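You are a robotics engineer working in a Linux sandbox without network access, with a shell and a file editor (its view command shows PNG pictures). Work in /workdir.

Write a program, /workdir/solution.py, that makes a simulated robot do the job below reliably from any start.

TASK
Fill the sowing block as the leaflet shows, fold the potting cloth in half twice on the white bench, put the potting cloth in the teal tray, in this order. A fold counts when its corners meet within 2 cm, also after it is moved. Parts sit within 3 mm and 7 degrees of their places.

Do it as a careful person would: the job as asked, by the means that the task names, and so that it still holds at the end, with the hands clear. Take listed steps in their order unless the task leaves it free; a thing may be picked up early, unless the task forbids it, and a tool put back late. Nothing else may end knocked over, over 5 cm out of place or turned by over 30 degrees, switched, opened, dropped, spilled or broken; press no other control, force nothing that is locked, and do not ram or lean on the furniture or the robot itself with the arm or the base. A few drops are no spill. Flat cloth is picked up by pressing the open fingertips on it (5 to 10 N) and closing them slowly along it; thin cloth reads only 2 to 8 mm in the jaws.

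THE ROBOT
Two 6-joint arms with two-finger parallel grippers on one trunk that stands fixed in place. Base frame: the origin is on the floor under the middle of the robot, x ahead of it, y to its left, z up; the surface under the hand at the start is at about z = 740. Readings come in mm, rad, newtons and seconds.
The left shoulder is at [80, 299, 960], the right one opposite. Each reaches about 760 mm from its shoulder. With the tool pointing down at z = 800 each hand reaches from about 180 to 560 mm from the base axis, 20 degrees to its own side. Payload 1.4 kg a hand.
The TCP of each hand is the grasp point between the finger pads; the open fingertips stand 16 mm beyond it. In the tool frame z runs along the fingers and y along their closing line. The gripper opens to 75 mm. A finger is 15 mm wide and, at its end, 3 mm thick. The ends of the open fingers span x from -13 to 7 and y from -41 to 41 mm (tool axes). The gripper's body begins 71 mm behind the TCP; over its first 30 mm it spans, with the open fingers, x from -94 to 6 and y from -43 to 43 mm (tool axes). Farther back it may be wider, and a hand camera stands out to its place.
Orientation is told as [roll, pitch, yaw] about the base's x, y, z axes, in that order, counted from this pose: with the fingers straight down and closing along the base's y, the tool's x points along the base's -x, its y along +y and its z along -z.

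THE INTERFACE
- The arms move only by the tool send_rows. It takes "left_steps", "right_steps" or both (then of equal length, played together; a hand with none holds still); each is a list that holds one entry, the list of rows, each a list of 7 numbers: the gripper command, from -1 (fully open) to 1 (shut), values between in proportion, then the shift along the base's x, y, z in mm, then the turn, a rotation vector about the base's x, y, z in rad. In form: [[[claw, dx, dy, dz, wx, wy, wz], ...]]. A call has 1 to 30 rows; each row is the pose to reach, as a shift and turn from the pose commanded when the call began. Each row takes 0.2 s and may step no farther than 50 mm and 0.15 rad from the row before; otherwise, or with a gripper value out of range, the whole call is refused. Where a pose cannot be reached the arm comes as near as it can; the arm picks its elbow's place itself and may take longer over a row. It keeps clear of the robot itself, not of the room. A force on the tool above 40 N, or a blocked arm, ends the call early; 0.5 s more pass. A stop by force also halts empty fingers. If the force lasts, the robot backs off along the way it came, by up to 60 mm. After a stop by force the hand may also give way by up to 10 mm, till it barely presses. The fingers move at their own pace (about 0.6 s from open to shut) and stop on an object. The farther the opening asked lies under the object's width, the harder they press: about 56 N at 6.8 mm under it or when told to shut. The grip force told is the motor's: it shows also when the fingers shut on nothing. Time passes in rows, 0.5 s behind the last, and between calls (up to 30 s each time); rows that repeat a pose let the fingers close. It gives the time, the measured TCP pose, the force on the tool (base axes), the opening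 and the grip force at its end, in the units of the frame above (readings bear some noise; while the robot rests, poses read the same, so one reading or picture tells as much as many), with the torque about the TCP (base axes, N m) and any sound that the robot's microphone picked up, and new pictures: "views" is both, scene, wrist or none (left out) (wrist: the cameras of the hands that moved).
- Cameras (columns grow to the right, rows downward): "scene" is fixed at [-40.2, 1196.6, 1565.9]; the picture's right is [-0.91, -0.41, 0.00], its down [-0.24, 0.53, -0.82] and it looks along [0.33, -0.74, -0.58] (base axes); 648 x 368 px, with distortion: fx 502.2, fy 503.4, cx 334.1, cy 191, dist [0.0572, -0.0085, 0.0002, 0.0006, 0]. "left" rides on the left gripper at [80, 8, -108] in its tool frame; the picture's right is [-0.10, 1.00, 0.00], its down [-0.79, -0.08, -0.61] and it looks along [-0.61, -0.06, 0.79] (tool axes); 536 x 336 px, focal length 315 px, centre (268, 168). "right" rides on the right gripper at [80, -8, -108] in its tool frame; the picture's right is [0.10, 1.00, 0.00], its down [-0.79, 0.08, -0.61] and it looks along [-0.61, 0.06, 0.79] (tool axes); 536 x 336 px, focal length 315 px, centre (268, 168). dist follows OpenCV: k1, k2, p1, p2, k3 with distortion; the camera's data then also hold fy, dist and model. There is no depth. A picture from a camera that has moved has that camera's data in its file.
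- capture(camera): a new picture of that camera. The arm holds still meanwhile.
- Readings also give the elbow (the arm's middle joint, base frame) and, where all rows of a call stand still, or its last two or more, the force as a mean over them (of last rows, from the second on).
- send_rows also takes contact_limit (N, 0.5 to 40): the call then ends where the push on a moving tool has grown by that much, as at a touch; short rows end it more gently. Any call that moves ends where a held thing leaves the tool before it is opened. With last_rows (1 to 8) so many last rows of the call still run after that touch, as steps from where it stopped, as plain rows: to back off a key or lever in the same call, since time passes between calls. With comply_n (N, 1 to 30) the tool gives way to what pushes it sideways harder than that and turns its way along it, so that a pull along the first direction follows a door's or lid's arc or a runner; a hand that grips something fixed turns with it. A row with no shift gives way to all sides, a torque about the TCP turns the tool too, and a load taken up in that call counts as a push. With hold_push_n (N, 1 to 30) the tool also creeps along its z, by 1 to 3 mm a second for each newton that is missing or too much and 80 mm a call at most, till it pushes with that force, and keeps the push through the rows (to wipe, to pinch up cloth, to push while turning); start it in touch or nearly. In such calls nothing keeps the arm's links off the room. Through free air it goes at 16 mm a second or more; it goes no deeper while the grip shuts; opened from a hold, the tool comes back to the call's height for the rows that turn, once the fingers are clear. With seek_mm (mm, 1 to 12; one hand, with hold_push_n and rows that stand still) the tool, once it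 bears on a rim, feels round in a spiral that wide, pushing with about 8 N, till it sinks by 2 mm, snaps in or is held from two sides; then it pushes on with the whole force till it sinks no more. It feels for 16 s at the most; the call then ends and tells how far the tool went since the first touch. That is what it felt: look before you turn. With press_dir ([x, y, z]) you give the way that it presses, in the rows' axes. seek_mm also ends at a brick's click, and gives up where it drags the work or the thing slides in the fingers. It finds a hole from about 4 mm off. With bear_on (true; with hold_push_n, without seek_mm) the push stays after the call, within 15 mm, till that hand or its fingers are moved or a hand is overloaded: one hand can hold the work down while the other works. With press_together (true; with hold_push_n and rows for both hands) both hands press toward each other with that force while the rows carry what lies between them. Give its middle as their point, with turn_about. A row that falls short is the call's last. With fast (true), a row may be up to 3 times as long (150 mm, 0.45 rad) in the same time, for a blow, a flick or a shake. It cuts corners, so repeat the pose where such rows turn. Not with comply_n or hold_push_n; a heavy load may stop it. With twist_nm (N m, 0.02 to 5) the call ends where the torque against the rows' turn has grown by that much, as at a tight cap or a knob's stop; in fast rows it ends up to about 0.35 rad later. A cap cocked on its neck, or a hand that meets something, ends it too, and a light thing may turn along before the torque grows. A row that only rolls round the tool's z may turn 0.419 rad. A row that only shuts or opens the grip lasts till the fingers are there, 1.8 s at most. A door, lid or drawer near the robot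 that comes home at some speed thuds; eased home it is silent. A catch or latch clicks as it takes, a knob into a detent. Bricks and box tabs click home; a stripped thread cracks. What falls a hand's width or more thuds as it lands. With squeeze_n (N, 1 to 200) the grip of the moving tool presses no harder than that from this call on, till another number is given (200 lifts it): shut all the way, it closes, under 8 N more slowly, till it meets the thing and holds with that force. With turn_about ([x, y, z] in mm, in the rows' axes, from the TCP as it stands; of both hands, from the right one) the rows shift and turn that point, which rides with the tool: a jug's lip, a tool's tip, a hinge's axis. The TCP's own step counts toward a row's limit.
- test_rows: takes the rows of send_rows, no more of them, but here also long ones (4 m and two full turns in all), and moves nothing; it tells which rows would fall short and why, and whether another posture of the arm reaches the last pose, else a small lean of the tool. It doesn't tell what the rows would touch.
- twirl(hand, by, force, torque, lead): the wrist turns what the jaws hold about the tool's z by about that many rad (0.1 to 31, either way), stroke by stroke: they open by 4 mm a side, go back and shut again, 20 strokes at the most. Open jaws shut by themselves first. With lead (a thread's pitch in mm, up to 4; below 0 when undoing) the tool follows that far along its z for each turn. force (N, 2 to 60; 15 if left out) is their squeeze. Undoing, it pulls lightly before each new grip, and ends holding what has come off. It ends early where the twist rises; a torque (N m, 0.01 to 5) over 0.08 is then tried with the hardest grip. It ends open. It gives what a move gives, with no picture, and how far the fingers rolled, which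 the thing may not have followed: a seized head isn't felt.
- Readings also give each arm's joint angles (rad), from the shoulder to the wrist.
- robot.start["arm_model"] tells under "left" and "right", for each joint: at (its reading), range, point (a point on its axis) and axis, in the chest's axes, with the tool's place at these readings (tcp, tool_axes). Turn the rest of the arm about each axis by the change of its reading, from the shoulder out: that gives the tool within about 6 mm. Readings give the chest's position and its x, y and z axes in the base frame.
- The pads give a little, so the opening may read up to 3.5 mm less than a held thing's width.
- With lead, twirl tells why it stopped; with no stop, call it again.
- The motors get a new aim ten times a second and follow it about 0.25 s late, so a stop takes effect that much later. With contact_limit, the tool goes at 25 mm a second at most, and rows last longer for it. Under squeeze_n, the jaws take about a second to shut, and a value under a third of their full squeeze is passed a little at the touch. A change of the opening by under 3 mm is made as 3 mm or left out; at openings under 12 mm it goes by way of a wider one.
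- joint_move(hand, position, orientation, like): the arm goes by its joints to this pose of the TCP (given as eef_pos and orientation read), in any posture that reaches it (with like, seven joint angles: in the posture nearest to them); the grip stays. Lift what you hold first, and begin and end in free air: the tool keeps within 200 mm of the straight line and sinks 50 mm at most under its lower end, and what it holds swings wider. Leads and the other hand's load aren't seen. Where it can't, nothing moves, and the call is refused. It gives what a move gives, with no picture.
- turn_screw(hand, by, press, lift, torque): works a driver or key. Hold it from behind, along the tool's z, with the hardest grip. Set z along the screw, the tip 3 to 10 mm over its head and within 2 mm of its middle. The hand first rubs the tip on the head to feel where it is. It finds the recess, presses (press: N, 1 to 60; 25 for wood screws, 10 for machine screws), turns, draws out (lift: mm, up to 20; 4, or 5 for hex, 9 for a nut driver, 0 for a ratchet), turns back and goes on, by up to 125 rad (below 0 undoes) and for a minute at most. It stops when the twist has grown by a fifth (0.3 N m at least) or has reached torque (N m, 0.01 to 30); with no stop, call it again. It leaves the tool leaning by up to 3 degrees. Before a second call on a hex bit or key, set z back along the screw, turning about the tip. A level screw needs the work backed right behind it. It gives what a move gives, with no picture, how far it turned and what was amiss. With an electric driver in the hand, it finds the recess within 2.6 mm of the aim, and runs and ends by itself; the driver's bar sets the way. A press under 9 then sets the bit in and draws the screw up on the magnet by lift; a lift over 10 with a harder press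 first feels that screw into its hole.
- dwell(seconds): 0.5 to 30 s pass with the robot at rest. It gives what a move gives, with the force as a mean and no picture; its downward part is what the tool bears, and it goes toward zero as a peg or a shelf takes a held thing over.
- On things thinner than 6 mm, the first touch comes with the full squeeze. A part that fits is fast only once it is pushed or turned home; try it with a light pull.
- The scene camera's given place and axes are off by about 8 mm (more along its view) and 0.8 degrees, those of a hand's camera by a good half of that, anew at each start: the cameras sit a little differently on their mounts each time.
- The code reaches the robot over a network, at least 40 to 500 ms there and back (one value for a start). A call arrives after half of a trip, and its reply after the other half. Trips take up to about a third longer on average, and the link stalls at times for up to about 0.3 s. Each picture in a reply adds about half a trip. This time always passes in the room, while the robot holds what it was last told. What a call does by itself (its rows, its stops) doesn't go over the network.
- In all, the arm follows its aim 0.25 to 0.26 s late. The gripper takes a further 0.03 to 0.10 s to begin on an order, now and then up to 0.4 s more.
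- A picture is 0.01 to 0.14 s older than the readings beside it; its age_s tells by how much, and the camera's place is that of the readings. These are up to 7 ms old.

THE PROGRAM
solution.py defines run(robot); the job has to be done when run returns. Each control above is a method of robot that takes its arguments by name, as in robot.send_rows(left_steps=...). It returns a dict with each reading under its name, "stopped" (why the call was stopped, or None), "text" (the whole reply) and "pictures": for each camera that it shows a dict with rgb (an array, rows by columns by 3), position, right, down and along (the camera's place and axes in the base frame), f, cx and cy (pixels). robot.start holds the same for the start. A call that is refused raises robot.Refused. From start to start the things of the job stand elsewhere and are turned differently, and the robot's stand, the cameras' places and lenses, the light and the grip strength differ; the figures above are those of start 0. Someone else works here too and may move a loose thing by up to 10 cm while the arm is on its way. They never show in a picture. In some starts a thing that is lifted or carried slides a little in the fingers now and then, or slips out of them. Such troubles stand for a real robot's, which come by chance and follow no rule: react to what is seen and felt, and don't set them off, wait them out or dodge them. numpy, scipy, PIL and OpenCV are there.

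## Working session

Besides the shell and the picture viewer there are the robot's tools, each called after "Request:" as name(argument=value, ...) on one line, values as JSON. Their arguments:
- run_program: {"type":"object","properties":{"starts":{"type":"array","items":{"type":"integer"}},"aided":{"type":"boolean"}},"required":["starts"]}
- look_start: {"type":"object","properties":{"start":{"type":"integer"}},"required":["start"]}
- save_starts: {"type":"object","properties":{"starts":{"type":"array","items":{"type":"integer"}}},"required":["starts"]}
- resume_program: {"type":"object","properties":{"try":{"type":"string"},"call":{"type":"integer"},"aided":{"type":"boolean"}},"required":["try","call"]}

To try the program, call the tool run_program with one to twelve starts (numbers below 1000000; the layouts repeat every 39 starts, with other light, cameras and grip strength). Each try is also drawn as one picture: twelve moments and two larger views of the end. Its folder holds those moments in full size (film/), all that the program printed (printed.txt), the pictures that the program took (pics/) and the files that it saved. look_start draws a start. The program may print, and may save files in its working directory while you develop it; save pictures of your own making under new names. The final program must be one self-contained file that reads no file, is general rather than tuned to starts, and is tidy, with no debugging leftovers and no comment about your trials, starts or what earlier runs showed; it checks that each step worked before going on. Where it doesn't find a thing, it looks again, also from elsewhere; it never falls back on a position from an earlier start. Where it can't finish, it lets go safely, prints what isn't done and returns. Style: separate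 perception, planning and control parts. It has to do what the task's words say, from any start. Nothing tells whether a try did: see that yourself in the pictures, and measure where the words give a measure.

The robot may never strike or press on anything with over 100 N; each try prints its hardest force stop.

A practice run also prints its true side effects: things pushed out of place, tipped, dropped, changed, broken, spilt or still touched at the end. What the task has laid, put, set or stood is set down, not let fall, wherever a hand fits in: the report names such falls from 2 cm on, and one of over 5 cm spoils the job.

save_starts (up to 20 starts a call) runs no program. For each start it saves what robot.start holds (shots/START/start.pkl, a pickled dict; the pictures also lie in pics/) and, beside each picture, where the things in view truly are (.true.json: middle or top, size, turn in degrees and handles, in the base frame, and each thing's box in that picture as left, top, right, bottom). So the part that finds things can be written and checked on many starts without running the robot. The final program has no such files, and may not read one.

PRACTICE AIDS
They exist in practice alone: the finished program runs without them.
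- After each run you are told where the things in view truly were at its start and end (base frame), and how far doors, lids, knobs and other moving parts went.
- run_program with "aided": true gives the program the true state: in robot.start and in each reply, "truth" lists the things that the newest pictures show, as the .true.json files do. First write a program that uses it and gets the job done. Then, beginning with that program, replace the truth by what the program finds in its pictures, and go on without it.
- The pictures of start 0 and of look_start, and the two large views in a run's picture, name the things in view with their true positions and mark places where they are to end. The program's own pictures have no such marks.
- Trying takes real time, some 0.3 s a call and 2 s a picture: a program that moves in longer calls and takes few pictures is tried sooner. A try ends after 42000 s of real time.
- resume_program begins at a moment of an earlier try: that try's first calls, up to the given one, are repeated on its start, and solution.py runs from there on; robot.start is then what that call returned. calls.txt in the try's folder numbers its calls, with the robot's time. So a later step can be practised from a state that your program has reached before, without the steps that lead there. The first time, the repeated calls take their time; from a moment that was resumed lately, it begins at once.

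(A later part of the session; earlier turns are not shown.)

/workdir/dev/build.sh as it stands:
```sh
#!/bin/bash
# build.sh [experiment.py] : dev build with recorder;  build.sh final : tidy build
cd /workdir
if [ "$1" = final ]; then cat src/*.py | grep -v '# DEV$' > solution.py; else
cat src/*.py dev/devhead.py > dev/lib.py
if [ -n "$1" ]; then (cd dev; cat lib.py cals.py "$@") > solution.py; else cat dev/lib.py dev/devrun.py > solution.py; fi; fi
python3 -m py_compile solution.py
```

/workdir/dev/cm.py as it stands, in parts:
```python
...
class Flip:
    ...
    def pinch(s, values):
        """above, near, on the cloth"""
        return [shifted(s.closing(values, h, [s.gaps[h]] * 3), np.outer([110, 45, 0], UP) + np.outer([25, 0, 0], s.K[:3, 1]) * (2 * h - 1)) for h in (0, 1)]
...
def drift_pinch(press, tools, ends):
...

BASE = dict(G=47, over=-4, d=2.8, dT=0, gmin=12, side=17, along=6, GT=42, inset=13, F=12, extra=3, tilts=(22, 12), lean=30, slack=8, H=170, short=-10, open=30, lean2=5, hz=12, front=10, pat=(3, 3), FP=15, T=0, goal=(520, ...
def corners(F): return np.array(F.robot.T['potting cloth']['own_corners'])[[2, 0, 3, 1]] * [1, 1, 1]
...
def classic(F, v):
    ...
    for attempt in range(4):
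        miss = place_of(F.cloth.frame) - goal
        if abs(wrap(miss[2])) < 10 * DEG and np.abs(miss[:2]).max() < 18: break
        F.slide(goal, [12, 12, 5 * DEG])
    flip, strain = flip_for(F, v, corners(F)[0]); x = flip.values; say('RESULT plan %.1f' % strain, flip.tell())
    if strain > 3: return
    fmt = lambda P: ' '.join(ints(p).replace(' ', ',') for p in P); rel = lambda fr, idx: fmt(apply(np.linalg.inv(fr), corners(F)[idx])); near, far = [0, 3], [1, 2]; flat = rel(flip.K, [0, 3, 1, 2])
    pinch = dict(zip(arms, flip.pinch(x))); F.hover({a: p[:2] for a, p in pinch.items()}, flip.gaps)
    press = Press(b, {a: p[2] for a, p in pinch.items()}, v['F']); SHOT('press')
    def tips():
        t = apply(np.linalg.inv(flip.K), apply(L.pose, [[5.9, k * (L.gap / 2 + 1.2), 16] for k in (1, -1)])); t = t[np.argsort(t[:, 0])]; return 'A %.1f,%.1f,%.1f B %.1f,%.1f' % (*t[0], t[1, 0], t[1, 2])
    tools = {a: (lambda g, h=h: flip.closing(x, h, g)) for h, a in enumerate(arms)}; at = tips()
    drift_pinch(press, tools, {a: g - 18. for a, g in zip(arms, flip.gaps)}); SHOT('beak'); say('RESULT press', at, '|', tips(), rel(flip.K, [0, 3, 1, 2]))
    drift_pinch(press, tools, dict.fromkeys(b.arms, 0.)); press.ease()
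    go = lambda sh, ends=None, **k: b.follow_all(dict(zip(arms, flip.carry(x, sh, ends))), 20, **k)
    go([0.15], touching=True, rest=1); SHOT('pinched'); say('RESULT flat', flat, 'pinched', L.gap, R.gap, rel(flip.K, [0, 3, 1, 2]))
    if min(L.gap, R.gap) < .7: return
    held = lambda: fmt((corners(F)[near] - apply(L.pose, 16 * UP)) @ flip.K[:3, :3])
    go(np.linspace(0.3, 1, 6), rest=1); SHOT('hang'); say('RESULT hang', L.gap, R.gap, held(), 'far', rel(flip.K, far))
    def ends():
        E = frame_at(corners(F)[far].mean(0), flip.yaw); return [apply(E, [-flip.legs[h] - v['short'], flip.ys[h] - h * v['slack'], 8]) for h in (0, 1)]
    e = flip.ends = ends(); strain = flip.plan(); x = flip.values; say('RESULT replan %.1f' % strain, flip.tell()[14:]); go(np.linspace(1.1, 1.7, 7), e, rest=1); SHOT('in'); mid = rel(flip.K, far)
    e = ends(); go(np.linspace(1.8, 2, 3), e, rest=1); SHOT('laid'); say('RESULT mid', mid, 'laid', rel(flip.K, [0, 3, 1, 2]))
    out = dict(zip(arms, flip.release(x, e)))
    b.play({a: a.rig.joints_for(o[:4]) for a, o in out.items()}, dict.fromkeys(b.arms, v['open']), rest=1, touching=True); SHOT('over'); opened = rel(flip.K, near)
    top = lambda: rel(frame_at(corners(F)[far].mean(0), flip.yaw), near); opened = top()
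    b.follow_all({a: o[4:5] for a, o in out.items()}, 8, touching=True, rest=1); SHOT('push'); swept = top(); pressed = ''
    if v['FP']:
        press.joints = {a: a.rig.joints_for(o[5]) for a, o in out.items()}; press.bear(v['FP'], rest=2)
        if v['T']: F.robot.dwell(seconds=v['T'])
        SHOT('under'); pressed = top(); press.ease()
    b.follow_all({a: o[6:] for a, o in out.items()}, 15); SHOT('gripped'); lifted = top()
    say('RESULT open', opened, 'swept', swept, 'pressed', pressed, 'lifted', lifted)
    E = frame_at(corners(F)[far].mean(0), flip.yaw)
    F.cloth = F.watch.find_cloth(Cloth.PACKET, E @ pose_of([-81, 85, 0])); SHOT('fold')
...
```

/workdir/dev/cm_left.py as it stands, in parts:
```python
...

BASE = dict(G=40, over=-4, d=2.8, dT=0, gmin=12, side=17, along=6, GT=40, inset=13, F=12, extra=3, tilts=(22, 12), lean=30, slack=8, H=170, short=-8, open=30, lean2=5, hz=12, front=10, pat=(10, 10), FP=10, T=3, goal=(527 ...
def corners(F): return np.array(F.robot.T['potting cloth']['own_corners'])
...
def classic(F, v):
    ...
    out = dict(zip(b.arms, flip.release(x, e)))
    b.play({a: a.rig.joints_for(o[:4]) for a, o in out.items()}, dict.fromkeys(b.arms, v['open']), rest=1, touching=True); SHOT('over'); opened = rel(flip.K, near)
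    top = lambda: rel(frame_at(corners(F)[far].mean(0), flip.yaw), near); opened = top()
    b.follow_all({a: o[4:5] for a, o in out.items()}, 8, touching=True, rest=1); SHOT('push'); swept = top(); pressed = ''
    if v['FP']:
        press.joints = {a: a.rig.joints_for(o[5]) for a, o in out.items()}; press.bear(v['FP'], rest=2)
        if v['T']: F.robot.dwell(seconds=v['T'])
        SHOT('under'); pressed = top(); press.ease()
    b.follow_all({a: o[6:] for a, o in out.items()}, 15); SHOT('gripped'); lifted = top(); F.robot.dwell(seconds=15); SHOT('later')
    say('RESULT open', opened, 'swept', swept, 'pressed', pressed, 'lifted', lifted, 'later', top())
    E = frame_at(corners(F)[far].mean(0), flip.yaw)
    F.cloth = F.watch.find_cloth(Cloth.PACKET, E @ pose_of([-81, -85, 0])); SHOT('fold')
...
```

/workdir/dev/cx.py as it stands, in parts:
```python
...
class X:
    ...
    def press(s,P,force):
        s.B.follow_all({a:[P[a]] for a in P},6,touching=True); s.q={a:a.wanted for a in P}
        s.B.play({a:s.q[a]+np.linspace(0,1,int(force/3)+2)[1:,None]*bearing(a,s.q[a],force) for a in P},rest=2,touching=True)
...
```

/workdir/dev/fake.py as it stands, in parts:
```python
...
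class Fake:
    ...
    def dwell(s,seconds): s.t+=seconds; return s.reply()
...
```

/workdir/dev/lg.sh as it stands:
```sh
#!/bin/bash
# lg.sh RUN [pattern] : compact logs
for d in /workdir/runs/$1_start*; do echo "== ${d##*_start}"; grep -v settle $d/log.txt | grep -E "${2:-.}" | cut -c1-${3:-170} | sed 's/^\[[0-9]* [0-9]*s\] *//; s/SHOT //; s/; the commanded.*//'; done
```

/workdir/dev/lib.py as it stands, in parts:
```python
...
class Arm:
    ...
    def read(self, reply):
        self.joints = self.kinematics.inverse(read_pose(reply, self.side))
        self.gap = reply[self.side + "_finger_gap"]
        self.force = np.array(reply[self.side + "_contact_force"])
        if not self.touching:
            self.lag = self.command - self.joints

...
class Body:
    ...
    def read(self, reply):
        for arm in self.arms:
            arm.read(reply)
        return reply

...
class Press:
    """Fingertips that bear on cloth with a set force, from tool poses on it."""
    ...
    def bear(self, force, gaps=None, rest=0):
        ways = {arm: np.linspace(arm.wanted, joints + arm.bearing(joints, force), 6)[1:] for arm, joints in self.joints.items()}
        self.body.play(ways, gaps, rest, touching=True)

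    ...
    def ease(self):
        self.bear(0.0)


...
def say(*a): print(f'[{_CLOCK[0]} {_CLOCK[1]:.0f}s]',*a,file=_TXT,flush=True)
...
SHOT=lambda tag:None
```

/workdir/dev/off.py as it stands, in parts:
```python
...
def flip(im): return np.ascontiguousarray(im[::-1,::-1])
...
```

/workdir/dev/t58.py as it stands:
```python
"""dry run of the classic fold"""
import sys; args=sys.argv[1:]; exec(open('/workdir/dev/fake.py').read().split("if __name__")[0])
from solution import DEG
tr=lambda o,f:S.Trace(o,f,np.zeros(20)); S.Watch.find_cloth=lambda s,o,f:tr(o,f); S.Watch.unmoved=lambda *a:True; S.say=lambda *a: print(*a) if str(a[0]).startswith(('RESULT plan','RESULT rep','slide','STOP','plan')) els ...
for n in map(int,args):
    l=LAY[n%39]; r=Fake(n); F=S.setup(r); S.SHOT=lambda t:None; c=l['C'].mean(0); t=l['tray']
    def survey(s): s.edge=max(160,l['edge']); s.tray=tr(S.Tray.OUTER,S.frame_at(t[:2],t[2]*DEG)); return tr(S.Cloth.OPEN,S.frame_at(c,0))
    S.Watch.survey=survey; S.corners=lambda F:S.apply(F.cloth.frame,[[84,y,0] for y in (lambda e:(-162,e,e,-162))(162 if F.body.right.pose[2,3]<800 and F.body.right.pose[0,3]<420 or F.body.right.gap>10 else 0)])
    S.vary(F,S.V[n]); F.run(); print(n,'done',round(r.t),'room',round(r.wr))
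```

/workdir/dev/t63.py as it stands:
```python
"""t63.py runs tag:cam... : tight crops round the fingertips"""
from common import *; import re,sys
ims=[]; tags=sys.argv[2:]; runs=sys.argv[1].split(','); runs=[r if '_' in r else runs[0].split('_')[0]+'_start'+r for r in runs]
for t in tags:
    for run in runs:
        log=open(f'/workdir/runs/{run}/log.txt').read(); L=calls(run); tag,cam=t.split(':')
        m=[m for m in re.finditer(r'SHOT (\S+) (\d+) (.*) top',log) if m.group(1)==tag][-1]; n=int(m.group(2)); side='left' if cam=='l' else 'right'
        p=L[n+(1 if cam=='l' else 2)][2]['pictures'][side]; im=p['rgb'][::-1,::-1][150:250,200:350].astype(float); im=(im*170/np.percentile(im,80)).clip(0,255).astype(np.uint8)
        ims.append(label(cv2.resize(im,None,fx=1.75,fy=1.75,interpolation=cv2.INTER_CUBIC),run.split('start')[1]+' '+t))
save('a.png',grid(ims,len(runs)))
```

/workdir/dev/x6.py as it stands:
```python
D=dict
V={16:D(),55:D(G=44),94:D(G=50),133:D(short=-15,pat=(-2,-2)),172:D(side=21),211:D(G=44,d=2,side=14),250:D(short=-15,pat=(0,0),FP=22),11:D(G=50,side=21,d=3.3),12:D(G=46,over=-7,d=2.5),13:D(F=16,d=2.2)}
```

```bash
cd /workdir; dev/lg.sh 056 'RESULT (press|flat|open|P|FAIL|seen)|STOP' 150 | sed 's/RESULT //'; python3 dev/t63.py 056_start16,55,94,133,172,211 press:r beak:r pinched:r laid:r
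```

```text
== 11
seen -1 -4 -2
press A -6.2,15.7,-3.1 B 46.1,-0.5 | A 5.0,14.5,-3.1 B 38.5,-1.1 3,4,5 8,5,3 317,3,0 312,7,2
flat 0,0,2 4,1,0 322,-2,0 318,1,2 pinched 3.1 3.1 38,2,18 38,8,19 320,0,0 314,4,2
open -53,5,33 -60,8,18 swept 13,-2,14 -8,17,22 pressed 12,-1,21 -12,16,17 lifted 19,-2,10 6,-1,20
P fold 23 at 468 -112 5 | 60,-79 63,-79 76,-79 54,-76
== 12
seen -2 -3 -2
press A -8.2,11.1,-0.8 B 41.3,1.7 | A 8.1,11.4,-0.7 B 37.3,1.2 10,1,1 12,2,0 319,1,0 314,5,2
flat 0,0,2 3,1,0 325,-4,0 319,-1,2 pinched 2.3 1.8 35,5,20 36,6,18 325,7,0 320,10,2
open -34,4,22 -34,6,19 swept 6,1,13 -16,5,13 pressed 9,1,0 -16,6,14 lifted 9,1,8 -16,5,13
P fold 25 at 416 -121 9 | 74,-85 54,-79 78,-83 65,-84
== 13
seen -2 -2 -1
press A -4.5,9.3,-1.7 B 45.2,0.7 | A 9.6,8.8,-1.7 B 40.3,0.1 12,1,2 11,-1,0 323,3,0 315,5,2
flat 0,0,1 8,-1,0 327,-2,0 319,0,2 pinched 2.9 1.9 39,5,20 39,7,24 324,10,0 315,12,2
open -44,14,27 -30,9,22 swept 12,0,12 -7,7,6 pressed 12,4,15 -8,6,7 lifted 13,0,11 -8,6,11
P fold 23 at 442 -112 -5 | 74,-80 57,-77 78,-78 57,-83
== 133
seen -3 -3 -2
press A -7.6,10.4,-2.0 B 42.8,0.2 | A 5.3,9.9,-1.9 B 36.8,0.1 7,2,2 7,-1,1 320,5,0 315,7,2
flat 0,0,2 5,-1,0 328,9,0 322,12,2 pinched 3.0 0.0 39,4,19 39,7,23 320,5,0 313,5,2
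== 16
seen -2 -2 -2
press A -6.3,11.7,-1.5 B 43.9,0.8 | A 7.6,11.2,-1.5 B 38.3,0.4 10,3,3 10,3,1 323,4,0 315,6,2
flat 0,0,2 6,-1,0 330,6,0 322,8,2 pinched 2.7 1.9 36,6,22 36,6,25 321,3,0 315,6,2
open -56,6,31 -57,4,25 swept 8,1,13 -48,15,29 pressed 6,1,14 -48,15,29 lifted 8,2,14 -47,15,29
P fold 61 at 428 -110 13 | 69,-86 19,-66 73,-83 61,-83
== 172
seen -4 -4 -1
press A -8.0,13.8,-2.3 B 42.2,-0.2 | A 7.4,13.3,-2.3 B 37.5,-0.5 10,2,1 10,2,0 319,-2,0 311,0,2
flat 0,0,1 6,-1,0 329,-4,0 321,-1,2 pinched 2.3 1.9 41,7,23 13,9,12 325,-3,0 318,1,2
open -44,10,20 -190,96,0 swept -8,2,15 -189,98,3 pressed -6,0,2 -190,97,2 lifted -7,0,13 -191,96,3
P fold 217 at 405 -99 3 | 83,-84 -111,12 72,-83 75,-82
== 211
seen -3 -5 -1
STOP stopped in row 5 (left hand): the held thing left the tool
press A -8.0,7.5,-1.8 B 39.2,-0.3 | A 10.5,8.5,-2.4 B 38.2,-0.9 19,1,1 15,2,0 326,-7,0 317,-2,2
STOP stopped in row 2 (left hand): the held thing left the tool
flat 0,0,1 7,-2,0 329,-4,0 319,-1,2 pinched 2.4 0.0 33,0,18 31,-1,22 331,-7,0 319,-6,2
== 250
seen -2 -3 -1
press A -6.6,11.5,-2.1 B 43.6,0.4 | A 7.1,10.5,-2.2 B 37.1,-0.3 10,2,2 11,2,0 319,-2,0 312,2,2
flat 0,0,1 6,-1,0 326,-3,0 319,0,2 pinched 2.3 1.8 37,4,21 12,9,13 324,1,0 316,4,2
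open -48,10,18 -193,83,8 swept 16,5,14 -193,83,8 pressed 17,3,6 -192,84,8 lifted 17,3,9 -193,83,8
P fold 225 at 431 -111 10 | 67,-86 -125,13 79,-83 56,-83
== 55
seen -3 -4 -2
press A -6.2,11.2,-1.7 B 40.9,0.8 | A 5.0,11.1,-1.7 B 33.5,0.2 7,2,1 21,11,4 320,10,0 313,11,2
flat 0,0,2 5,0,0 326,14,0 320,15,2 pinched 2.5 2.0 33,3,19 35,11,22 319,10,0 308,8,1
open -36,-8,8 -48,12,9 swept 9,-3,14 -31,14,21 pressed 10,-4,8 -30,13,21 lifted 11,-3,9 -30,13,21
P fold 46 at 413 -106 5 | 71,-81 35,-67 76,-85 59,-81
== 94
seen -2 -2 -2
press A -6.3,10.7,-1.3 B 46.0,0.9 | A 8.3,10.3,-1.7 B 42.6,0.4 9,1,2 8,3,0 320,4,0 316,10,2
flat 0,0,2 3,2,0 322,-5,0 319,1,2 pinched 4.2 1.9 40,2,20 41,2,17 324,5,0 312,4,1
open -46,-4,20 -48,1,16 swept -2,-4,13 -22,1,20 pressed 1,-6,3 -22,1,20 lifted 1,-6,10 -22,1,20
P fold 34 at 405 -127 -2 | 79,-77 51,-78 74,-83 67,-78
```

View /workdir/view/a.png

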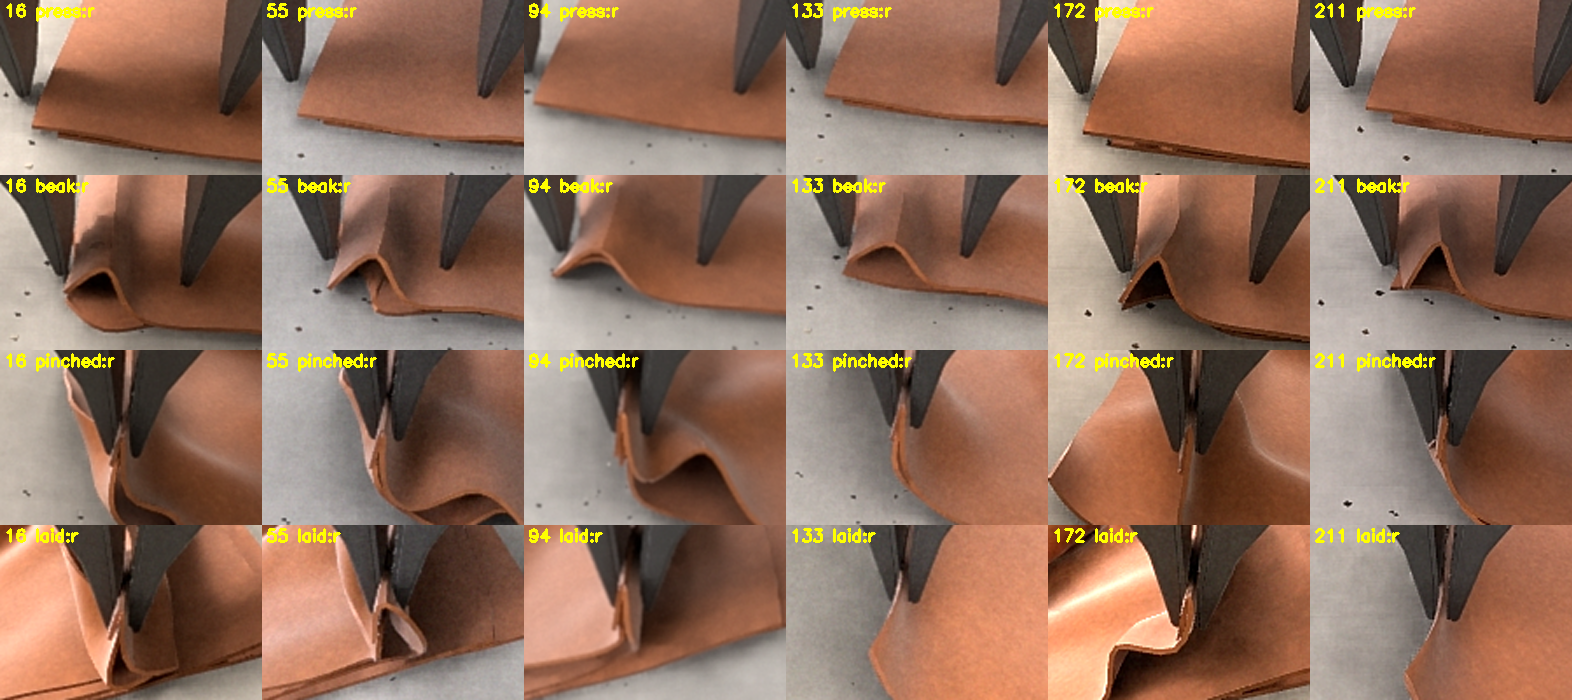

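```bash
cd /workdir/dev; cp cm.py cm_mirror.py; cp cm_left.py cm.py; sed -i 's/(lambda e:(-162,e,e,-162))(162 if/(lambda e:(162,e,e,162))(-162 if/' t58.py; python3 - <<'E'
s=open('cm.py').read()
s=s.replace("press = Press(b, {a: p[2] for a, p in pinch.items()}, v['F'])","press = Press(b, {a: p[2] for a, p in pinch.items()}, v['F1'] or v['F'])")
s=s.replace("    drift_pinch(press, tools, {a: g - 18.","    if v['F1']: drift_pinch(press, tools, {a: g - 11. for a, g in zip(b.arms, flip.gaps)}); press.force = v['F']; press.bear(v['F'], rest=1)\n    drift_pinch(press, tools, {a: g - 18.")
s=s.replace("dict.fromkeys(b.arms, 0.)); press.ease()","""dict.fromkeys(b.arms, 0.))
    for _ in range(2):
        jam = [a for a in b.arms if a.gap > 6.3]
        if not jam: break
        say('RESULT jam', L.gap, R.gap); drift_pinch(press, tools, {a: 24. * (a in jam) for a in b.arms}); drift_pinch(press, tools, dict.fromkeys(b.arms, 0.))
    press.ease()""")
s=s.replace("G=40, over=-4, d=2.8","F1=0, G=44, over=-4, d=1.6").replace("F=12, extra=3","F=16, extra=4").replace("short=-8, open=30, lean2=5, hz=12, front=10, pat=(10, 10), FP=10, T=3","short=-10, open=30, lean2=5, hz=12, front=10, pat=(1, 3), FP=15, T=0")
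s=s.replace("; lifted = top(); F.robot.dwell(seconds=15); SHOT('later')","; lifted = top()").replace(", 'later', top())",")")
open('cm.py','w').write(s)
open('x6.py','w').write('''D=dict
V={16:D(),55:D(G=42),94:D(G=47),133:D(F1=4,d=1.8,F=18),172:D(F1=4,d=1.8,F=18,G=47),211:D(d=1,F=12),250:D(d=2.2,F=22),11:D(F1=3,d=2,F=20),12:D(d=2,F=22,G=47,side=20),13:D(side=20)}
''')
E
./build.sh cw.py cm.py x6.py && python3 t58.py 133 | tail -3
```

```text
RESULT plan 0.4 0 0 28 4 -11 27 6 -22 30 0 0 15 -2 -3 17 1 -32 15 -87 
CLOSE 40 0 2 7 |CLOSE 41 0 13 7 |RESULT replan 1.0 7 18 -24 39 0 0 15 -2 -3 17 -3 -20 16 -87 left[12, 2]=1.0
133 done 113 room 7
```

Request:
run_program(starts=[16,55,94,133,172,211,250,11,12,13], aided=true)

```text
start 16: the program ran to its end; ended at 269 s after 186 calls; force stops 0; side effects: none; picture: runs/057_start16/film.png
truly, at the start (base frame, mm): sowing block middle [499.0, 247.0, 754.0], turned -96.0 degrees; red seed tube middle [197.0, 170.0, 769.0], turned -68.0 degrees; yellow seed tube middle [308.0, 392.0, 769.0], turned 50.0 degrees; blue seed tube middle [356.0, 390.0, 769.0], turned -172.0 degrees; green seed tube middle [210.0, 452.0, 769.0], turned -107.0 degrees; purple seed tube middle [184.0, 294.0, 769.0], turned -54.0 degrees; soil tamper middle [307.0, 143.0, 775.0], turned 129.0 degrees; dust blower middle [359.0, 301.0, 782.0], turned -43.0 degrees; leaf brush middle [221.0, 356.0, 781.0], turned 102.0 degrees; dropper bottle middle [277.0, 293.0, 780.0], turned -9.0 degrees; seedling dibber middle [312.0, 219.0, 784.0], turned -116.0 degrees; potting cloth middle [379.0, -95.0, 741.0], its own corners [[187.0, 54.0, 742.0], [221.0, -268.0, 741.0], [562.0, -238.0, 741.0], [528.0, 84.0, 741.0]],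 100% lying open; white bench top [498.0, -50.0, 740.0], turned -90.0 degrees; teal tray top [497.0, -458.0, 744.0], turned -101.0 degrees
truly, at the end (base frame, mm): sowing block middle [499.0, 247.0, 754.0], turned -96.0 degrees; red seed tube middle [197.0, 170.0, 769.0], turned -68.0 degrees; yellow seed tube middle [308.0, 392.0, 769.0], turned 50.0 degrees; blue seed tube middle [356.0, 390.0, 769.0], turned -172.0 degrees; green seed tube middle [210.0, 452.0, 769.0], turned -107.0 degrees; purple seed tube middle [184.0, 294.0, 769.0], turned -54.0 degrees; soil tamper middle [307.0, 143.0, 775.0], turned 129.0 degrees; dust blower middle [359.0, 301.0, 782.0], turned -43.0 degrees; leaf brush middle [221.0, 356.0, 781.0], turned 102.0 degrees; dropper bottle middle [277.0, 293.0, 780.0], turned -9.0 degrees; seedling dibber middle [312.0, 219.0, 784.0], turned -116.0 degrees; potting cloth middle [411.0, -106.0, 745.0], its own corners [[471.0, -18.0, 759.0], [486.0, -27.0, 741.0], [490.0, -26.0, 743.0], [486.0, -28.0, 754.0]], 27% lying open; white bench top [498.0, -50.0, 740.0], turned -90.0 degrees; teal tray top [497.0, -458.0, 744.0], turned -101.0 degrees

start 55: the program ran to its end; ended at 279 s after 187 calls; force stops 0; side effects: none; picture: runs/057_start55/film.png
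truly, at the start (base frame, mm): sowing block middle [499.0, 247.0, 754.0], turned -96.0 degrees; red seed tube middle [197.0, 170.0, 769.0], turned -68.0 degrees; yellow seed tube middle [308.0, 392.0, 769.0], turned 50.0 degrees; blue seed tube middle [356.0, 390.0, 769.0], turned -172.0 degrees; green seed tube middle [210.0, 452.0, 769.0], turned -107.0 degrees; purple seed tube middle [184.0, 294.0, 769.0], turned -54.0 degrees; soil tamper middle [307.0, 143.0, 775.0], turned 129.0 degrees; dust blower middle [359.0, 301.0, 782.0], turned -43.0 degrees; leaf brush middle [221.0, 356.0, 781.0], turned 102.0 degrees; dropper bottle middle [277.0, 293.0, 780.0], turned -9.0 degrees; seedling dibber middle [312.0, 219.0, 784.0], turned -116.0 degrees; potting cloth middle [379.0, -95.0, 741.0], its own corners [[187.0, 54.0, 742.0], [221.0, -268.0, 741.0], [562.0, -238.0, 741.0], [528.0, 84.0, 741.0]], 100% lying open; white bench top [498.0, -50.0, 740.0], turned -90.0 degrees; sowing leaflet middle [720.0, 210.0, 873.0], turned -87.0 degrees
truly, at the end (base frame, mm): sowing block middle [499.0, 247.0, 754.0], turned -96.0 degrees; yellow seed tube middle [308.0, 392.0, 769.0], turned 50.0 degrees; blue seed tube middle [356.0, 390.0, 769.0], turned -172.0 degrees; green seed tube middle [210.0, 452.0, 769.0], turned -107.0 degrees; purple seed tube middle [184.0, 294.0, 769.0], turned -54.0 degrees; soil tamper middle [307.0, 143.0, 775.0], turned 129.0 degrees; dust blower middle [359.0, 301.0, 782.0], turned -43.0 degrees; leaf brush middle [221.0, 356.0, 781.0], turned 102.0 degrees; dropper bottle middle [277.0, 293.0, 780.0], turned -9.0 degrees; seedling dibber middle [312.0, 219.0, 784.0], turned -116.0 degrees; potting cloth middle [415.0, -94.0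, 745.0], its own corners [[493.0, -16.0, 754.0], [495.0, -21.0, 741.0], [498.0, -19.0, 743.0], [500.0, -26.0, 747.0]], 27% lying open; white bench top [498.0, -50.0, 740.0], turned -90.0 degrees; teal tray top [497.0, -458.0, 744.0], turned -101.0 degrees; sowing leaflet middle [720.0, 210.0, 873.0], turned -87.0 degrees

start 94: the program ran to its end; ended at 266 s after 183 calls; force stops 0; side effects: none; picture: runs/057_start94/film.png
truly, at the start (base frame, mm): sowing block middle [499.0, 247.0, 754.0], turned -96.0 degrees; red seed tube middle [197.0, 170.0, 769.0], turned -68.0 degrees; yellow seed tube middle [308.0, 392.0, 769.0], turned 50.0 degrees; blue seed tube middle [356.0, 390.0, 769.0], turned -172.0 degrees; green seed tube middle [210.0, 452.0, 769.0], turned -107.0 degrees; purple seed tube middle [184.0, 294.0, 769.0], turned -54.0 degrees; soil tamper middle [307.0, 143.0, 775.0], turned 129.0 degrees; dust blower middle [359.0, 301.0, 782.0], turned -43.0 degrees; leaf brush middle [221.0, 356.0, 781.0], turned 102.0 degrees; dropper bottle middle [277.0, 293.0, 780.0], turned -9.0 degrees; seedling dibber middle [312.0, 219.0, 784.0], turned -116.0 degrees; potting cloth middle [379.0, -95.0, 741.0], its own corners [[187.0, 54.0, 742.0], [221.0, -268.0, 741.0], [562.0, -238.0, 741.0], [528.0, 84.0, 741.0]], 100% lying open; white bench top [498.0, -50.0, 740.0], turned -90.0 degrees
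truly, at the end (base frame, mm): sowing block middle [499.0, 247.0, 754.0], turned -96.0 degrees; red seed tube middle [197.0, 170.0, 769.0], turned -68.0 degrees; yellow seed tube middle [308.0, 392.0, 769.0], turned 50.0 degrees; green seed tube middle [210.0, 452.0, 769.0], turned -107.0 degrees; purple seed tube middle [184.0, 294.0, 769.0], turned -54.0 degrees; soil tamper middle [307.0, 143.0, 775.0], turned 129.0 degrees; dust blower middle [359.0, 301.0, 782.0], turned -43.0 degrees; leaf brush middle [221.0, 356.0, 781.0], turned 102.0 degrees; dropper bottle middle [277.0, 293.0, 780.0], turned -9.0 degrees; seedling dibber middle [312.0, 219.0, 784.0], turned -116.0 degrees; potting cloth middle [421.0, -104.0, 745.0], its own corners [[492.0, -20.0, 752.0], [498.0, -28.0, 741.0], [502.0, -26.0, 743.0], [497.0, -27.0, 749.0]], 27% lying open; white bench top [498.0, -50.0, 740.0], turned -90.0 degrees; teal tray top [497.0, -458.0, 744.0], turned -101.0 degrees; sowing leaflet middle [720.0, 210.0, 873.0], turned -87.0 degrees

start 133: the program ran to its end; ended at 335 s after 187 calls; force stops 0; side effects: none; picture: runs/057_start133/film.png
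truly, at the start (base frame, mm): sowing block middle [499.0, 247.0, 754.0], turned -96.0 degrees; red seed tube middle [197.0, 170.0, 769.0], turned -68.0 degrees; yellow seed tube middle [308.0, 392.0, 769.0], turned 50.0 degrees; blue seed tube middle [356.0, 390.0, 769.0], turned -172.0 degrees; green seed tube middle [210.0, 452.0, 769.0], turned -107.0 degrees; purple seed tube middle [184.0, 294.0, 769.0], turned -54.0 degrees; soil tamper middle [307.0, 143.0, 775.0], turned 129.0 degrees; dust blower middle [359.0, 301.0, 782.0], turned -43.0 degrees; leaf brush middle [221.0, 356.0, 781.0], turned 102.0 degrees; dropper bottle middle [277.0, 293.0, 780.0], turned -9.0 degrees; seedling dibber middle [312.0, 219.0, 784.0], turned -116.0 degrees; potting cloth middle [379.0, -95.0, 741.0], its own corners [[187.0, 54.0, 742.0], [221.0, -268.0, 741.0], [562.0, -238.0, 741.0], [528.0, 84.0, 741.0]], 100% lying open; white bench top [498.0, -50.0, 740.0], turned -90.0 degrees; teal tray top [497.0, -458.0, 744.0], turned -101.0 degrees
truly, at the end (base frame, mm): sowing block middle [499.0, 247.0, 754.0], turned -96.0 degrees; yellow seed tube middle [308.0, 392.0, 769.0], turned 50.0 degrees; blue seed tube middle [356.0, 390.0, 769.0], turned -172.0 degrees; green seed tube middle [210.0, 452.0, 769.0], turned -107.0 degrees; purple seed tube middle [184.0, 294.0, 769.0], turned -54.0 degrees; soil tamper middle [307.0, 143.0, 775.0], turned 129.0 degrees; dust blower middle [359.0, 301.0, 782.0], turned -43.0 degrees; leaf brush middle [221.0, 356.0, 781.0], turned 102.0 degrees; dropper bottle middle [277.0, 293.0, 780.0], turned -9.0 degrees; seedling dibber middle [312.0, 219.0, 784.0], turned -116.0 degrees; potting cloth middle [414.0, -98.0, 746.0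], its own corners [[476.0, -11.0, 756.0], [488.0, -18.0, 741.0], [492.0, -17.0, 743.0], [491.0, -23.0, 755.0]], 27% lying open; white bench top [498.0, -50.0, 740.0], turned -90.0 degrees; teal tray top [497.0, -458.0, 744.0], turned -101.0 degrees

start 172: the program ran to its end; ended at 327 s after 192 calls; force stops 0; side effects: none; picture: runs/057_start172/film.png
truly, at the start (base frame, mm): sowing block middle [499.0, 247.0, 754.0], turned -96.0 degrees; red seed tube middle [197.0, 170.0, 769.0], turned -68.0 degrees; yellow seed tube middle [308.0, 392.0, 769.0], turned 50.0 degrees; blue seed tube middle [356.0, 390.0, 769.0], turned -172.0 degrees; green seed tube middle [210.0, 452.0, 769.0], turned -107.0 degrees; purple seed tube middle [184.0, 294.0, 769.0], turned -54.0 degrees; soil tamper middle [307.0, 143.0, 775.0], turned 129.0 degrees; dust blower middle [359.0, 301.0, 782.0], turned -43.0 degrees; leaf brush middle [221.0, 356.0, 781.0], turned 102.0 degrees; dropper bottle middle [277.0, 293.0, 780.0], turned -9.0 degrees; seedling dibber middle [312.0, 219.0, 784.0], turned -116.0 degrees; potting cloth middle [379.0, -95.0, 741.0], its own corners [[187.0, 54.0, 742.0], [221.0, -268.0, 741.0], [562.0, -238.0, 741.0], [528.0, 84.0, 741.0]], 100% lying open; white bench top [498.0, -50.0, 740.0], turned -90.0 degrees; sowing leaflet middle [720.0, 210.0, 873.0], turned -87.0 degrees
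truly, at the end (base frame, mm): sowing block middle [499.0, 247.0, 754.0], turned -96.0 degrees; red seed tube middle [197.0, 170.0, 769.0], turned -68.0 degrees; yellow seed tube middle [308.0, 392.0, 769.0], turned 50.0 degrees; blue seed tube middle [356.0, 390.0, 769.0], turned -172.0 degrees; green seed tube middle [210.0, 452.0, 769.0], turned -107.0 degrees; purple seed tube middle [184.0, 294.0, 769.0], turned -54.0 degrees; soil tamper middle [307.0, 143.0, 775.0], turned 129.0 degrees; dust blower middle [359.0, 301.0, 782.0], turned -43.0 degrees; leaf brush middle [221.0, 356.0, 781.0], turned 102.0 degrees; dropper bottle middle [277.0, 293.0, 780.0], turned -9.0 degrees; seedling dibber middle [312.0, 219.0, 784.0], turned -116.0 degrees; potting cloth middle [424.0, -100.0, 745.0], its own corners [[494.0, -16.0, 756.0], [502.0, -24.0, 741.0], [505.0, -22.0, 743.0], [500.0, -23.0, 749.0]], 27% lying open; white bench top [498.0, -50.0, 740.0], turned -90.0 degrees; teal tray top [497.0, -458.0, 744.0], turned -101.0 degrees

start 211: the program ran to its end; ended at 257 s after 181 calls; force stops 0; side effects: none; picture: runs/057_start211/film.png
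truly, at the start (base frame, mm): sowing block middle [499.0, 247.0, 754.0], turned -96.0 degrees; red seed tube middle [197.0, 170.0, 769.0], turned -68.0 degrees; yellow seed tube middle [308.0, 392.0, 769.0], turned 50.0 degrees; blue seed tube middle [356.0, 390.0, 769.0], turned -172.0 degrees; green seed tube middle [210.0, 452.0, 769.0], turned -107.0 degrees; purple seed tube middle [184.0, 294.0, 769.0], turned -54.0 degrees; soil tamper middle [307.0, 143.0, 775.0], turned 129.0 degrees; dust blower middle [359.0, 301.0, 782.0], turned -43.0 degrees; leaf brush middle [221.0, 356.0, 781.0], turned 102.0 degrees; dropper bottle middle [277.0, 293.0, 780.0], turned -9.0 degrees; seedling dibber middle [312.0, 219.0, 784.0], turned -116.0 degrees; potting cloth middle [379.0, -95.0, 741.0], its own corners [[187.0, 54.0, 742.0], [221.0, -268.0, 741.0], [562.0, -238.0, 741.0], [528.0, 84.0, 741.0]], 100% lying open; white bench top [498.0, -50.0, 740.0], turned -90.0 degrees
truly, at the end (base frame, mm): sowing block middle [499.0, 247.0, 754.0], turned -96.0 degrees; yellow seed tube middle [308.0, 392.0, 769.0], turned 50.0 degrees; blue seed tube middle [356.0, 390.0, 769.0], turned -172.0 degrees; green seed tube middle [210.0, 452.0, 769.0], turned -107.0 degrees; purple seed tube middle [184.0, 294.0, 769.0], turned -54.0 degrees; dust blower middle [359.0, 301.0, 782.0], turned -43.0 degrees; leaf brush middle [221.0, 356.0, 781.0], turned 102.0 degrees; dropper bottle middle [277.0, 293.0, 780.0], turned -9.0 degrees; seedling dibber middle [312.0, 219.0, 784.0], turned -116.0 degrees; potting cloth middle [423.0, -102.0, 745.0], its own corners [[496.0, -20.0, 755.0], [499.0, -24.0, 741.0], [504.0, -24.0, 743.0], [502.0, -26.0, 746.0]], 27% lying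 open; white bench top [498.0, -50.0, 740.0], turned -90.0 degrees; teal tray top [497.0, -458.0, 744.0], turned -101.0 degrees

start 250: the program ran to its end; ended at 273 s after 186 calls; force stops 0; side effects: none; picture: runs/057_start250/film.png
truly, at the start (base frame, mm): sowing block middle [499.0, 247.0, 754.0], turned -96.0 degrees; red seed tube middle [197.0, 170.0, 769.0], turned -68.0 degrees; yellow seed tube middle [308.0, 392.0, 769.0], turned 50.0 degrees; blue seed tube middle [356.0, 390.0, 769.0], turned -172.0 degrees; green seed tube middle [210.0, 452.0, 769.0], turned -107.0 degrees; purple seed tube middle [184.0, 294.0, 769.0], turned -54.0 degrees; soil tamper middle [307.0, 143.0, 775.0], turned 129.0 degrees; dust blower middle [359.0, 301.0, 782.0], turned -43.0 degrees; leaf brush middle [221.0, 356.0, 781.0], turned 102.0 degrees; dropper bottle middle [277.0, 293.0, 780.0], turned -9.0 degrees; seedling dibber middle [312.0, 219.0, 784.0], turned -116.0 degrees; potting cloth middle [379.0, -95.0, 741.0], its own corners [[187.0, 54.0, 742.0], [221.0, -268.0, 741.0], [562.0, -238.0, 741.0], [528.0, 84.0, 741.0]], 100% lying open; white bench top [498.0, -50.0, 740.0], turned -90.0 degrees; sowing leaflet middle [720.0, 210.0, 873.0], turned -87.0 degrees
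truly, at the end (base frame, mm): sowing block middle [499.0, 247.0, 754.0], turned -96.0 degrees; red seed tube middle [197.0, 170.0, 769.0], turned -68.0 degrees; yellow seed tube middle [308.0, 392.0, 769.0], turned 50.0 degrees; blue seed tube middle [356.0, 390.0, 769.0], turned -172.0 degrees; green seed tube middle [210.0, 452.0, 769.0], turned -107.0 degrees; purple seed tube middle [184.0, 294.0, 769.0], turned -54.0 degrees; soil tamper middle [307.0, 143.0, 775.0], turned 129.0 degrees; dust blower middle [359.0, 301.0, 782.0], turned -43.0 degrees; leaf brush middle [221.0, 356.0, 781.0], turned 102.0 degrees; dropper bottle middle [277.0, 293.0, 780.0], turned -9.0 degrees; seedling dibber middle [312.0, 219.0, 784.0], turned -116.0 degrees; potting cloth middle [409.0, -86.0, 746.0], its own corners [[475.0, -1.0, 756.0], [483.0, -7.0, 741.0], [484.0, 0.0, 742.0], [485.0, -18.0, 760.0]], 26% lying open; white bench top [498.0, -50.0, 740.0], turned -90.0 degrees; teal tray top [497.0, -458.0, 744.0], turned -101.0 degrees; sowing leaflet middle [720.0, 210.0, 873.0], turned -87.0 degrees

start 11: the program ran to its end; ended at 310 s after 181 calls; force stops 0; side effects: none; picture: runs/057_start11/film.png
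truly, at the start (base frame, mm): sowing block middle [598.0, 337.0, 754.0], turned -72.0 degrees; red seed tube middle [437.0, 446.0, 769.0], turned 99.0 degrees; yellow seed tube middle [401.0, 359.0, 769.0], turned -3.0 degrees; blue seed tube middle [552.0, 142.0, 769.0], turned 13.0 degrees; green seed tube middle [464.0, 218.0, 769.0], turned -7.0 degrees; purple seed tube middle [344.0, 147.0, 769.0], turned 26.0 degrees; soil tamper middle [332.0, 318.0, 775.0], turned -93.0 degrees; dust blower middle [287.0, 375.0, 782.0], turned 103.0 degrees; leaf brush middle [390.0, 304.0, 781.0], turned -36.0 degrees; dropper bottle middle [473.0, 120.0, 780.0], turned 164.0 degrees; seedling dibber middle [300.0, 211.0, 784.0], turned 17.0 degrees; potting cloth middle [457.0, -96.0, 741.0], its own corners [[272.0, 62.0, 742.0], [291.0, -261.0, 741.0], [634.0, -247.0, 741.0], [614.0, 76.0, 741.0]], 100% lying open; white bench top [598.0, -50.0, 740.0], turned -90.0 degrees; teal tray top [582.0, -432.0, 744.0], turned -78.0 degrees
truly, at the end (base frame, mm): sowing block middle [598.0, 337.0, 754.0], turned -72.0 degrees; red seed tube middle [437.0, 446.0, 769.0], turned 99.0 degrees; blue seed tube middle [552.0, 142.0, 769.0], turned 13.0 degrees; dropper bottle middle [473.0, 120.0, 780.0], turned 164.0 degrees; seedling dibber middle [300.0, 211.0, 784.0], turned 17.0 degrees; potting cloth middle [428.0, -102.0, 746.0], its own corners [[504.0, -22.0, 755.0], [501.0, -24.0, 741.0], [504.0, -22.0, 743.0], [505.0, -29.0, 753.0]], 26% lying open; white bench top [598.0, -50.0, 740.0], turned -90.0 degrees; teal tray top [582.0, -432.0, 744.0], turned -78.0 degrees

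start 12: the program ran to its end; ended at 270 s after 193 calls; force stops 0; side effects: none; picture: runs/057_start12/film.png
truly, at the start (base frame, mm): sowing block middle [676.0, 299.0, 754.0], turned -73.0 degrees; red seed tube middle [481.0, 439.0, 769.0], turned 110.0 degrees; yellow seed tube middle [379.0, 232.0, 769.0], turned 161.0 degrees; blue seed tube middle [474.0, 162.0, 769.0], turned 109.0 degrees; green seed tube middle [332.0, 110.0, 769.0], turned 102.0 degrees; purple seed tube middle [336.0, 291.0, 769.0], turned 71.0 degrees; soil tamper middle [529.0, 166.0, 775.0], turned 84.0 degrees; dust blower middle [478.0, 251.0, 782.0], turned -126.0 degrees; leaf brush middle [537.0, 346.0, 781.0], turned -121.0 degrees; dropper bottle middle [431.0, 111.0, 780.0], turned -172.0 degrees; seedling dibber middle [367.0, 346.0, 784.0], turned 129.0 degrees; potting cloth middle [532.0, -103.0, 741.0], its own corners [[341.0, 47.0, 742.0], [373.0, -275.0, 741.0], [714.0, -247.0, 741.0], [682.0, 75.0, 741.0]], 100% lying open; white bench top [648.0, -50.0, 740.0], turned -90.0 degrees; teal tray top [624.0, -404.0, 744.0], turned -89.0 degrees
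truly, at the end (base frame, mm): sowing block middle [676.0, 299.0, 754.0], turned -73.0 degrees; red seed tube middle [481.0, 439.0, 769.0], turned 110.0 degrees; blue seed tube middle [474.0, 162.0, 769.0], turned 109.0 degrees; purple seed tube middle [336.0, 291.0, 769.0], turned 71.0 degrees; soil tamper middle [529.0, 166.0, 775.0], turned 84.0 degrees; dust blower middle [478.0, 251.0, 782.0], turned -126.0 degrees; leaf brush middle [537.0, 346.0, 781.0], turned -121.0 degrees; seedling dibber middle [367.0, 346.0, 784.0], turned 129.0 degrees; potting cloth middle [427.0, -93.0, 745.0], its own corners [[498.0, -10.0, 756.0], [503.0, -14.0, 741.0], [507.0, -13.0, 743.0], [503.0, -17.0, 748.0]], 27% lying open; white bench top [648.0, -50.0, 740.0], turned -90.0 degrees; teal tray top [624.0, -404.0, 744.0], turned -89.0 degrees

start 13: the program ran to its end; ended at 407 s after 225 calls; force stops 0; side effects: none; picture: runs/057_start13/film.png
truly, at the start (base frame, mm): sowing block middle [623.0, 280.0, 754.0], turned -88.0 degrees; red seed tube middle [672.0, 474.0, 769.0], turned 107.0 degrees; yellow seed tube middle [474.0, 239.0, 769.0], turned 177.0 degrees; blue seed tube middle [526.0, 207.0, 769.0], turned 41.0 degrees; green seed tube middle [496.0, 316.0, 769.0], turned -158.0 degrees; purple seed tube middle [453.0, 480.0, 769.0], turned 36.0 degrees; soil tamper middle [341.0, 192.0, 775.0], turned -159.0 degrees; dust blower middle [434.0, 379.0, 782.0], turned -24.0 degrees; leaf brush middle [400.0, 163.0, 781.0], turned -118.0 degrees; dropper bottle middle [465.0, 160.0, 780.0], turned 138.0 degrees; seedling dibber middle [386.0, 468.0, 784.0], turned -163.0 degrees; potting cloth middle [562.0, -51.0, 741.0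], its own corners [[371.0, 99.0, 742.0], [403.0, -223.0, 741.0], [744.0, -195.0, 741.0], [712.0, 127.0, 741.0]], 100% lying open; white bench top [648.0, 0.0, 740.0], turned -90.0 degrees; teal tray top [611.0, -352.0, 744.0], turned -95.0 degrees
truly, at the end (base frame, mm): sowing block middle [623.0, 280.0, 754.0], turned -88.0 degrees; red seed tube middle [672.0, 474.0, 769.0], turned 107.0 degrees; yellow seed tube middle [474.0, 239.0, 769.0], turned 177.0 degrees; blue seed tube middle [526.0, 207.0, 769.0], turned 41.0 degrees; green seed tube middle [496.0, 316.0, 769.0], turned -158.0 degrees; purple seed tube middle [453.0, 480.0, 769.0], turned 36.0 degrees; soil tamper middle [341.0, 192.0, 775.0], turned -159.0 degrees; dust blower middle [434.0, 379.0, 782.0], turned -24.0 degrees; leaf brush middle [400.0, 163.0, 781.0], turned -118.0 degrees; dropper bottle middle [465.0, 160.0, 780.0], turned 138.0 degrees; potting cloth middle [438.0, -102.0, 746.0], its own corners [[496.0, -14.0, 758.0], [505.0, -17.0, 741.0], [509.0, -16.0, 743.0], [509.0, -25.0, 754.0]], 26% lying open; white bench top [648.0, 0.0, 740.0], turned -90.0 degrees; teal tray top [611.0, -352.0, 744.0], turned -95.0 degrees; teal tray middle [611.0, -352.0, 752.0], turned -95.0 degrees
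```

```bash
cd /workdir; dev/lg.sh 057 'RESULT (press|flat|open|P|FAIL|jam)|STOP' 150 | sed 's/RESULT //'; python3 dev/t63.py 057_start16,55,94,133,172,211,250,11,12,13 beak:l pinched:l; python3 -c "
import cv2,numpy as np
a=cv2.imread('view/a.png'); h,w=a.shape[:2]; cv2.imwrite('view/a.png',np.vstack([a[:,:w//2],a[:,w//2:2*(w//2)]]))"
```

```text
== 11
press A -2.5,-11.8,1.5 B 43.0,3.6 | A 8.6,-9.3,-2.8 B 35.9,-1.5 17,-2,0 15,-6,7 319,-9,0 325,-9,2
flat 0,0,0 6,-4,2 322,-5,0 329,-3,2 pinched 4.2 4.4 38,-2,15 37,-7,19 321,-11,0 327,-11,2
open -42,-5,19 -34,-14,27 swept 4,0,9 5,-6,7 pressed 4,1,5 5,-5,1 lifted 1,1,14 3,-6,12
P fold 14 at 427 -107 -1 | 76,86 73,84 76,86 77,79
== 12
press A -8.4,-12.0,-3.9 B 39.8,-2.5 | A 9.0,-10.9,-3.6 B 40.2,-2.0 14,0,0 13,-4,16 319,-5,0 326,-5,2
jam 3.2 7.5
flat 0,0,0 8,-3,2 324,-8,0 330,-8,2 pinched 3.1 4.9 40,-2,16 36,-10,46 319,-2,0 323,-1,2
open -49,0,17 -31,-6,34 swept -6,3,7 -1,-3,7 pressed -6,4,3 -2,-2,1 lifted -7,3,15 -2,-4,7
P fold 16 at 427 -93 0 | 70,84 75,80 79,81 75,77
== 13
press A -7.2,-13.4,-1.9 B 39.1,-1.0 | A 5.0,-12.2,-2.3 B 33.9,-1.6 13,0,0 12,-7,3 314,-2,0 318,-1,2
flat 0,0,0 5,-5,2 320,-6,0 324,-4,2 pinched 4.2 4.4 41,-2,15 41,-9,18 314,-2,0 318,-1,2
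open -38,-1,23 -30,-18,31 swept -10,3,17 3,-9,13 pressed -12,2,15 5,-9,4 lifted -11,3,17 2,-9,13
P fold 20 at 437 -104 3 | 63,87 72,83 76,84 76,75
== 133
press A -3.3,-11.8,0.4 B 42.1,2.3 | A 8.6,-8.3,-2.1 B 37.4,-0.6 15,-1,0 14,-6,2 315,-6,0 320,-5,2
jam 7.2 5.0
jam 7.8 5.0
flat 0,0,0 5,-6,2 322,-8,0 327,-7,2 pinched 3.8 4.5 35,-4,16 36,-11,22 313,-9,0 318,-9,2
open -52,-2,20 -41,-20,30 swept -12,4,15 -3,-7,18 pressed -11,6,5 4,-6,5 lifted -14,6,15 1,-5,14
P fold 21 at 414 -102 0 | 62,91 74,84 78,85 77,79
== 16
press A -4.2,-9.7,-1.4 B 42.2,0.3 | A 11.8,-9.5,-1.3 B 39.8,0.1 16,-1,0 15,-6,6 320,-7,0 325,-8,2
jam 4.9 8.9
jam 4.9 9.7
flat 0,0,0 5,-5,2 321,-5,0 329,-5,2 pinched 4.3 8.9 34,-1,20 34,-8,23 317,-7,0 321,-6,2
open -42,5,22 -37,-12,30 swept -16,8,18 -1,-2,12 pressed -17,9,15 2,-1,3 lifted -17,8,18 -2,-2,13
P fold 26 at 411 -107 0 | 59,90 75,81 79,82 75,80
== 172
press A -4.1,-11.5,0.5 B 45.4,2.6 | A 11.2,-8.9,-2.3 B 42.5,-0.5 17,-1,0 14,-6,16 317,-6,0 322,-7,2
jam 7.6 4.6
jam 6.5 4.6
flat 0,0,0 7,-4,2 324,-8,0 328,-6,2 pinched 3.0 4.2 39,-3,16 35,-12,45 319,-8,0 324,-8,2
open -49,2,19 -32,-8,34 swept -7,6,7 -3,0,6 pressed -7,7,2 -3,1,1 lifted -10,7,15 -3,0,8
P fold 19 at 423 -103 0 | 71,86 79,78 82,80 77,79
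== 211
press A -3.5,-11.2,-0.4 B 41.9,1.3 | A 12.2,-10.5,-0.3 B 41.1,0.8 19,-2,0 15,-6,18 320,-3,0 327,-4,2
flat 0,0,0 8,-5,2 323,-3,0 330,-3,2 pinched 3.4 4.2 37,-1,13 37,-7,43 321,-6,0 328,-8,2
open -45,-1,20 -25,-8,36 swept -4,3,14 0,-2,6 pressed -3,4,2 1,-2,1 lifted -6,4,14 1,-2,5
P fold 15 at 422 -105 0 | 74,86 77,82 82,82 80,80
== 250
press A -6.5,-6.5,-3.7 B 38.9,-1.9 | A 7.5,-7.4,-2.8 B 36.4,-1.2 13,0,0 12,-9,4 317,-6,0 321,-6,2
jam 7.6 4.8
flat 0,0,0 4,-8,2 324,-9,0 328,-7,2 pinched 3.7 4.6 37,-2,15 35,-10,23 301,1,0 302,8,1
open -47,1,21 -40,-28,30 swept -4,-2,17 2,-14,21 pressed -6,2,3 7,-13,13 lifted -9,2,15 2,-14,19
P fold 25 at 411 -87 -1 | 62,87 70,81 71,88 72,70
== 55
press A -3.6,-9.3,-2.5 B 41.7,-0.6 | A 12.5,-8.5,-2.6 B 38.7,-1.0 18,-2,0 16,-7,10 319,-10,0 323,-8,2
jam 9.8 6.2
jam 10.2 6.2
flat 0,0,0 5,-4,2 324,-11,0 327,-9,2 pinched 3.5 4.2 37,-1,17 35,-10,46 323,-13,0 326,-11,2
open -39,-2,19 -18,-15,34 swept -4,3,15 4,-6,6 pressed -1,4,4 4,-5,1 lifted -4,4,13 4,-6,6
P fold 14 at 415 -96 -4 | 72,86 74,81 77,84 79,77
== 94
press A -3.8,-9.6,-1.7 B 45.5,0.2 | A 11.7,-9.0,-1.6 B 41.9,-0.1 16,-1,0 13,-6,15 319,-4,0 326,-4,2
flat 0,0,0 7,-5,2 323,-7,0 329,-6,2 pinched 2.9 4.8 39,-2,17 36,-9,46 322,-6,0 328,-5,2
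open -50,0,18 -36,-8,35 swept -6,5,7 -3,0,7 pressed -7,6,2 -2,0,1 lifted -8,7,11 -3,0,8
P fold 15 at 421 -105 -1 | 69,87 75,79 79,81 74,80
```

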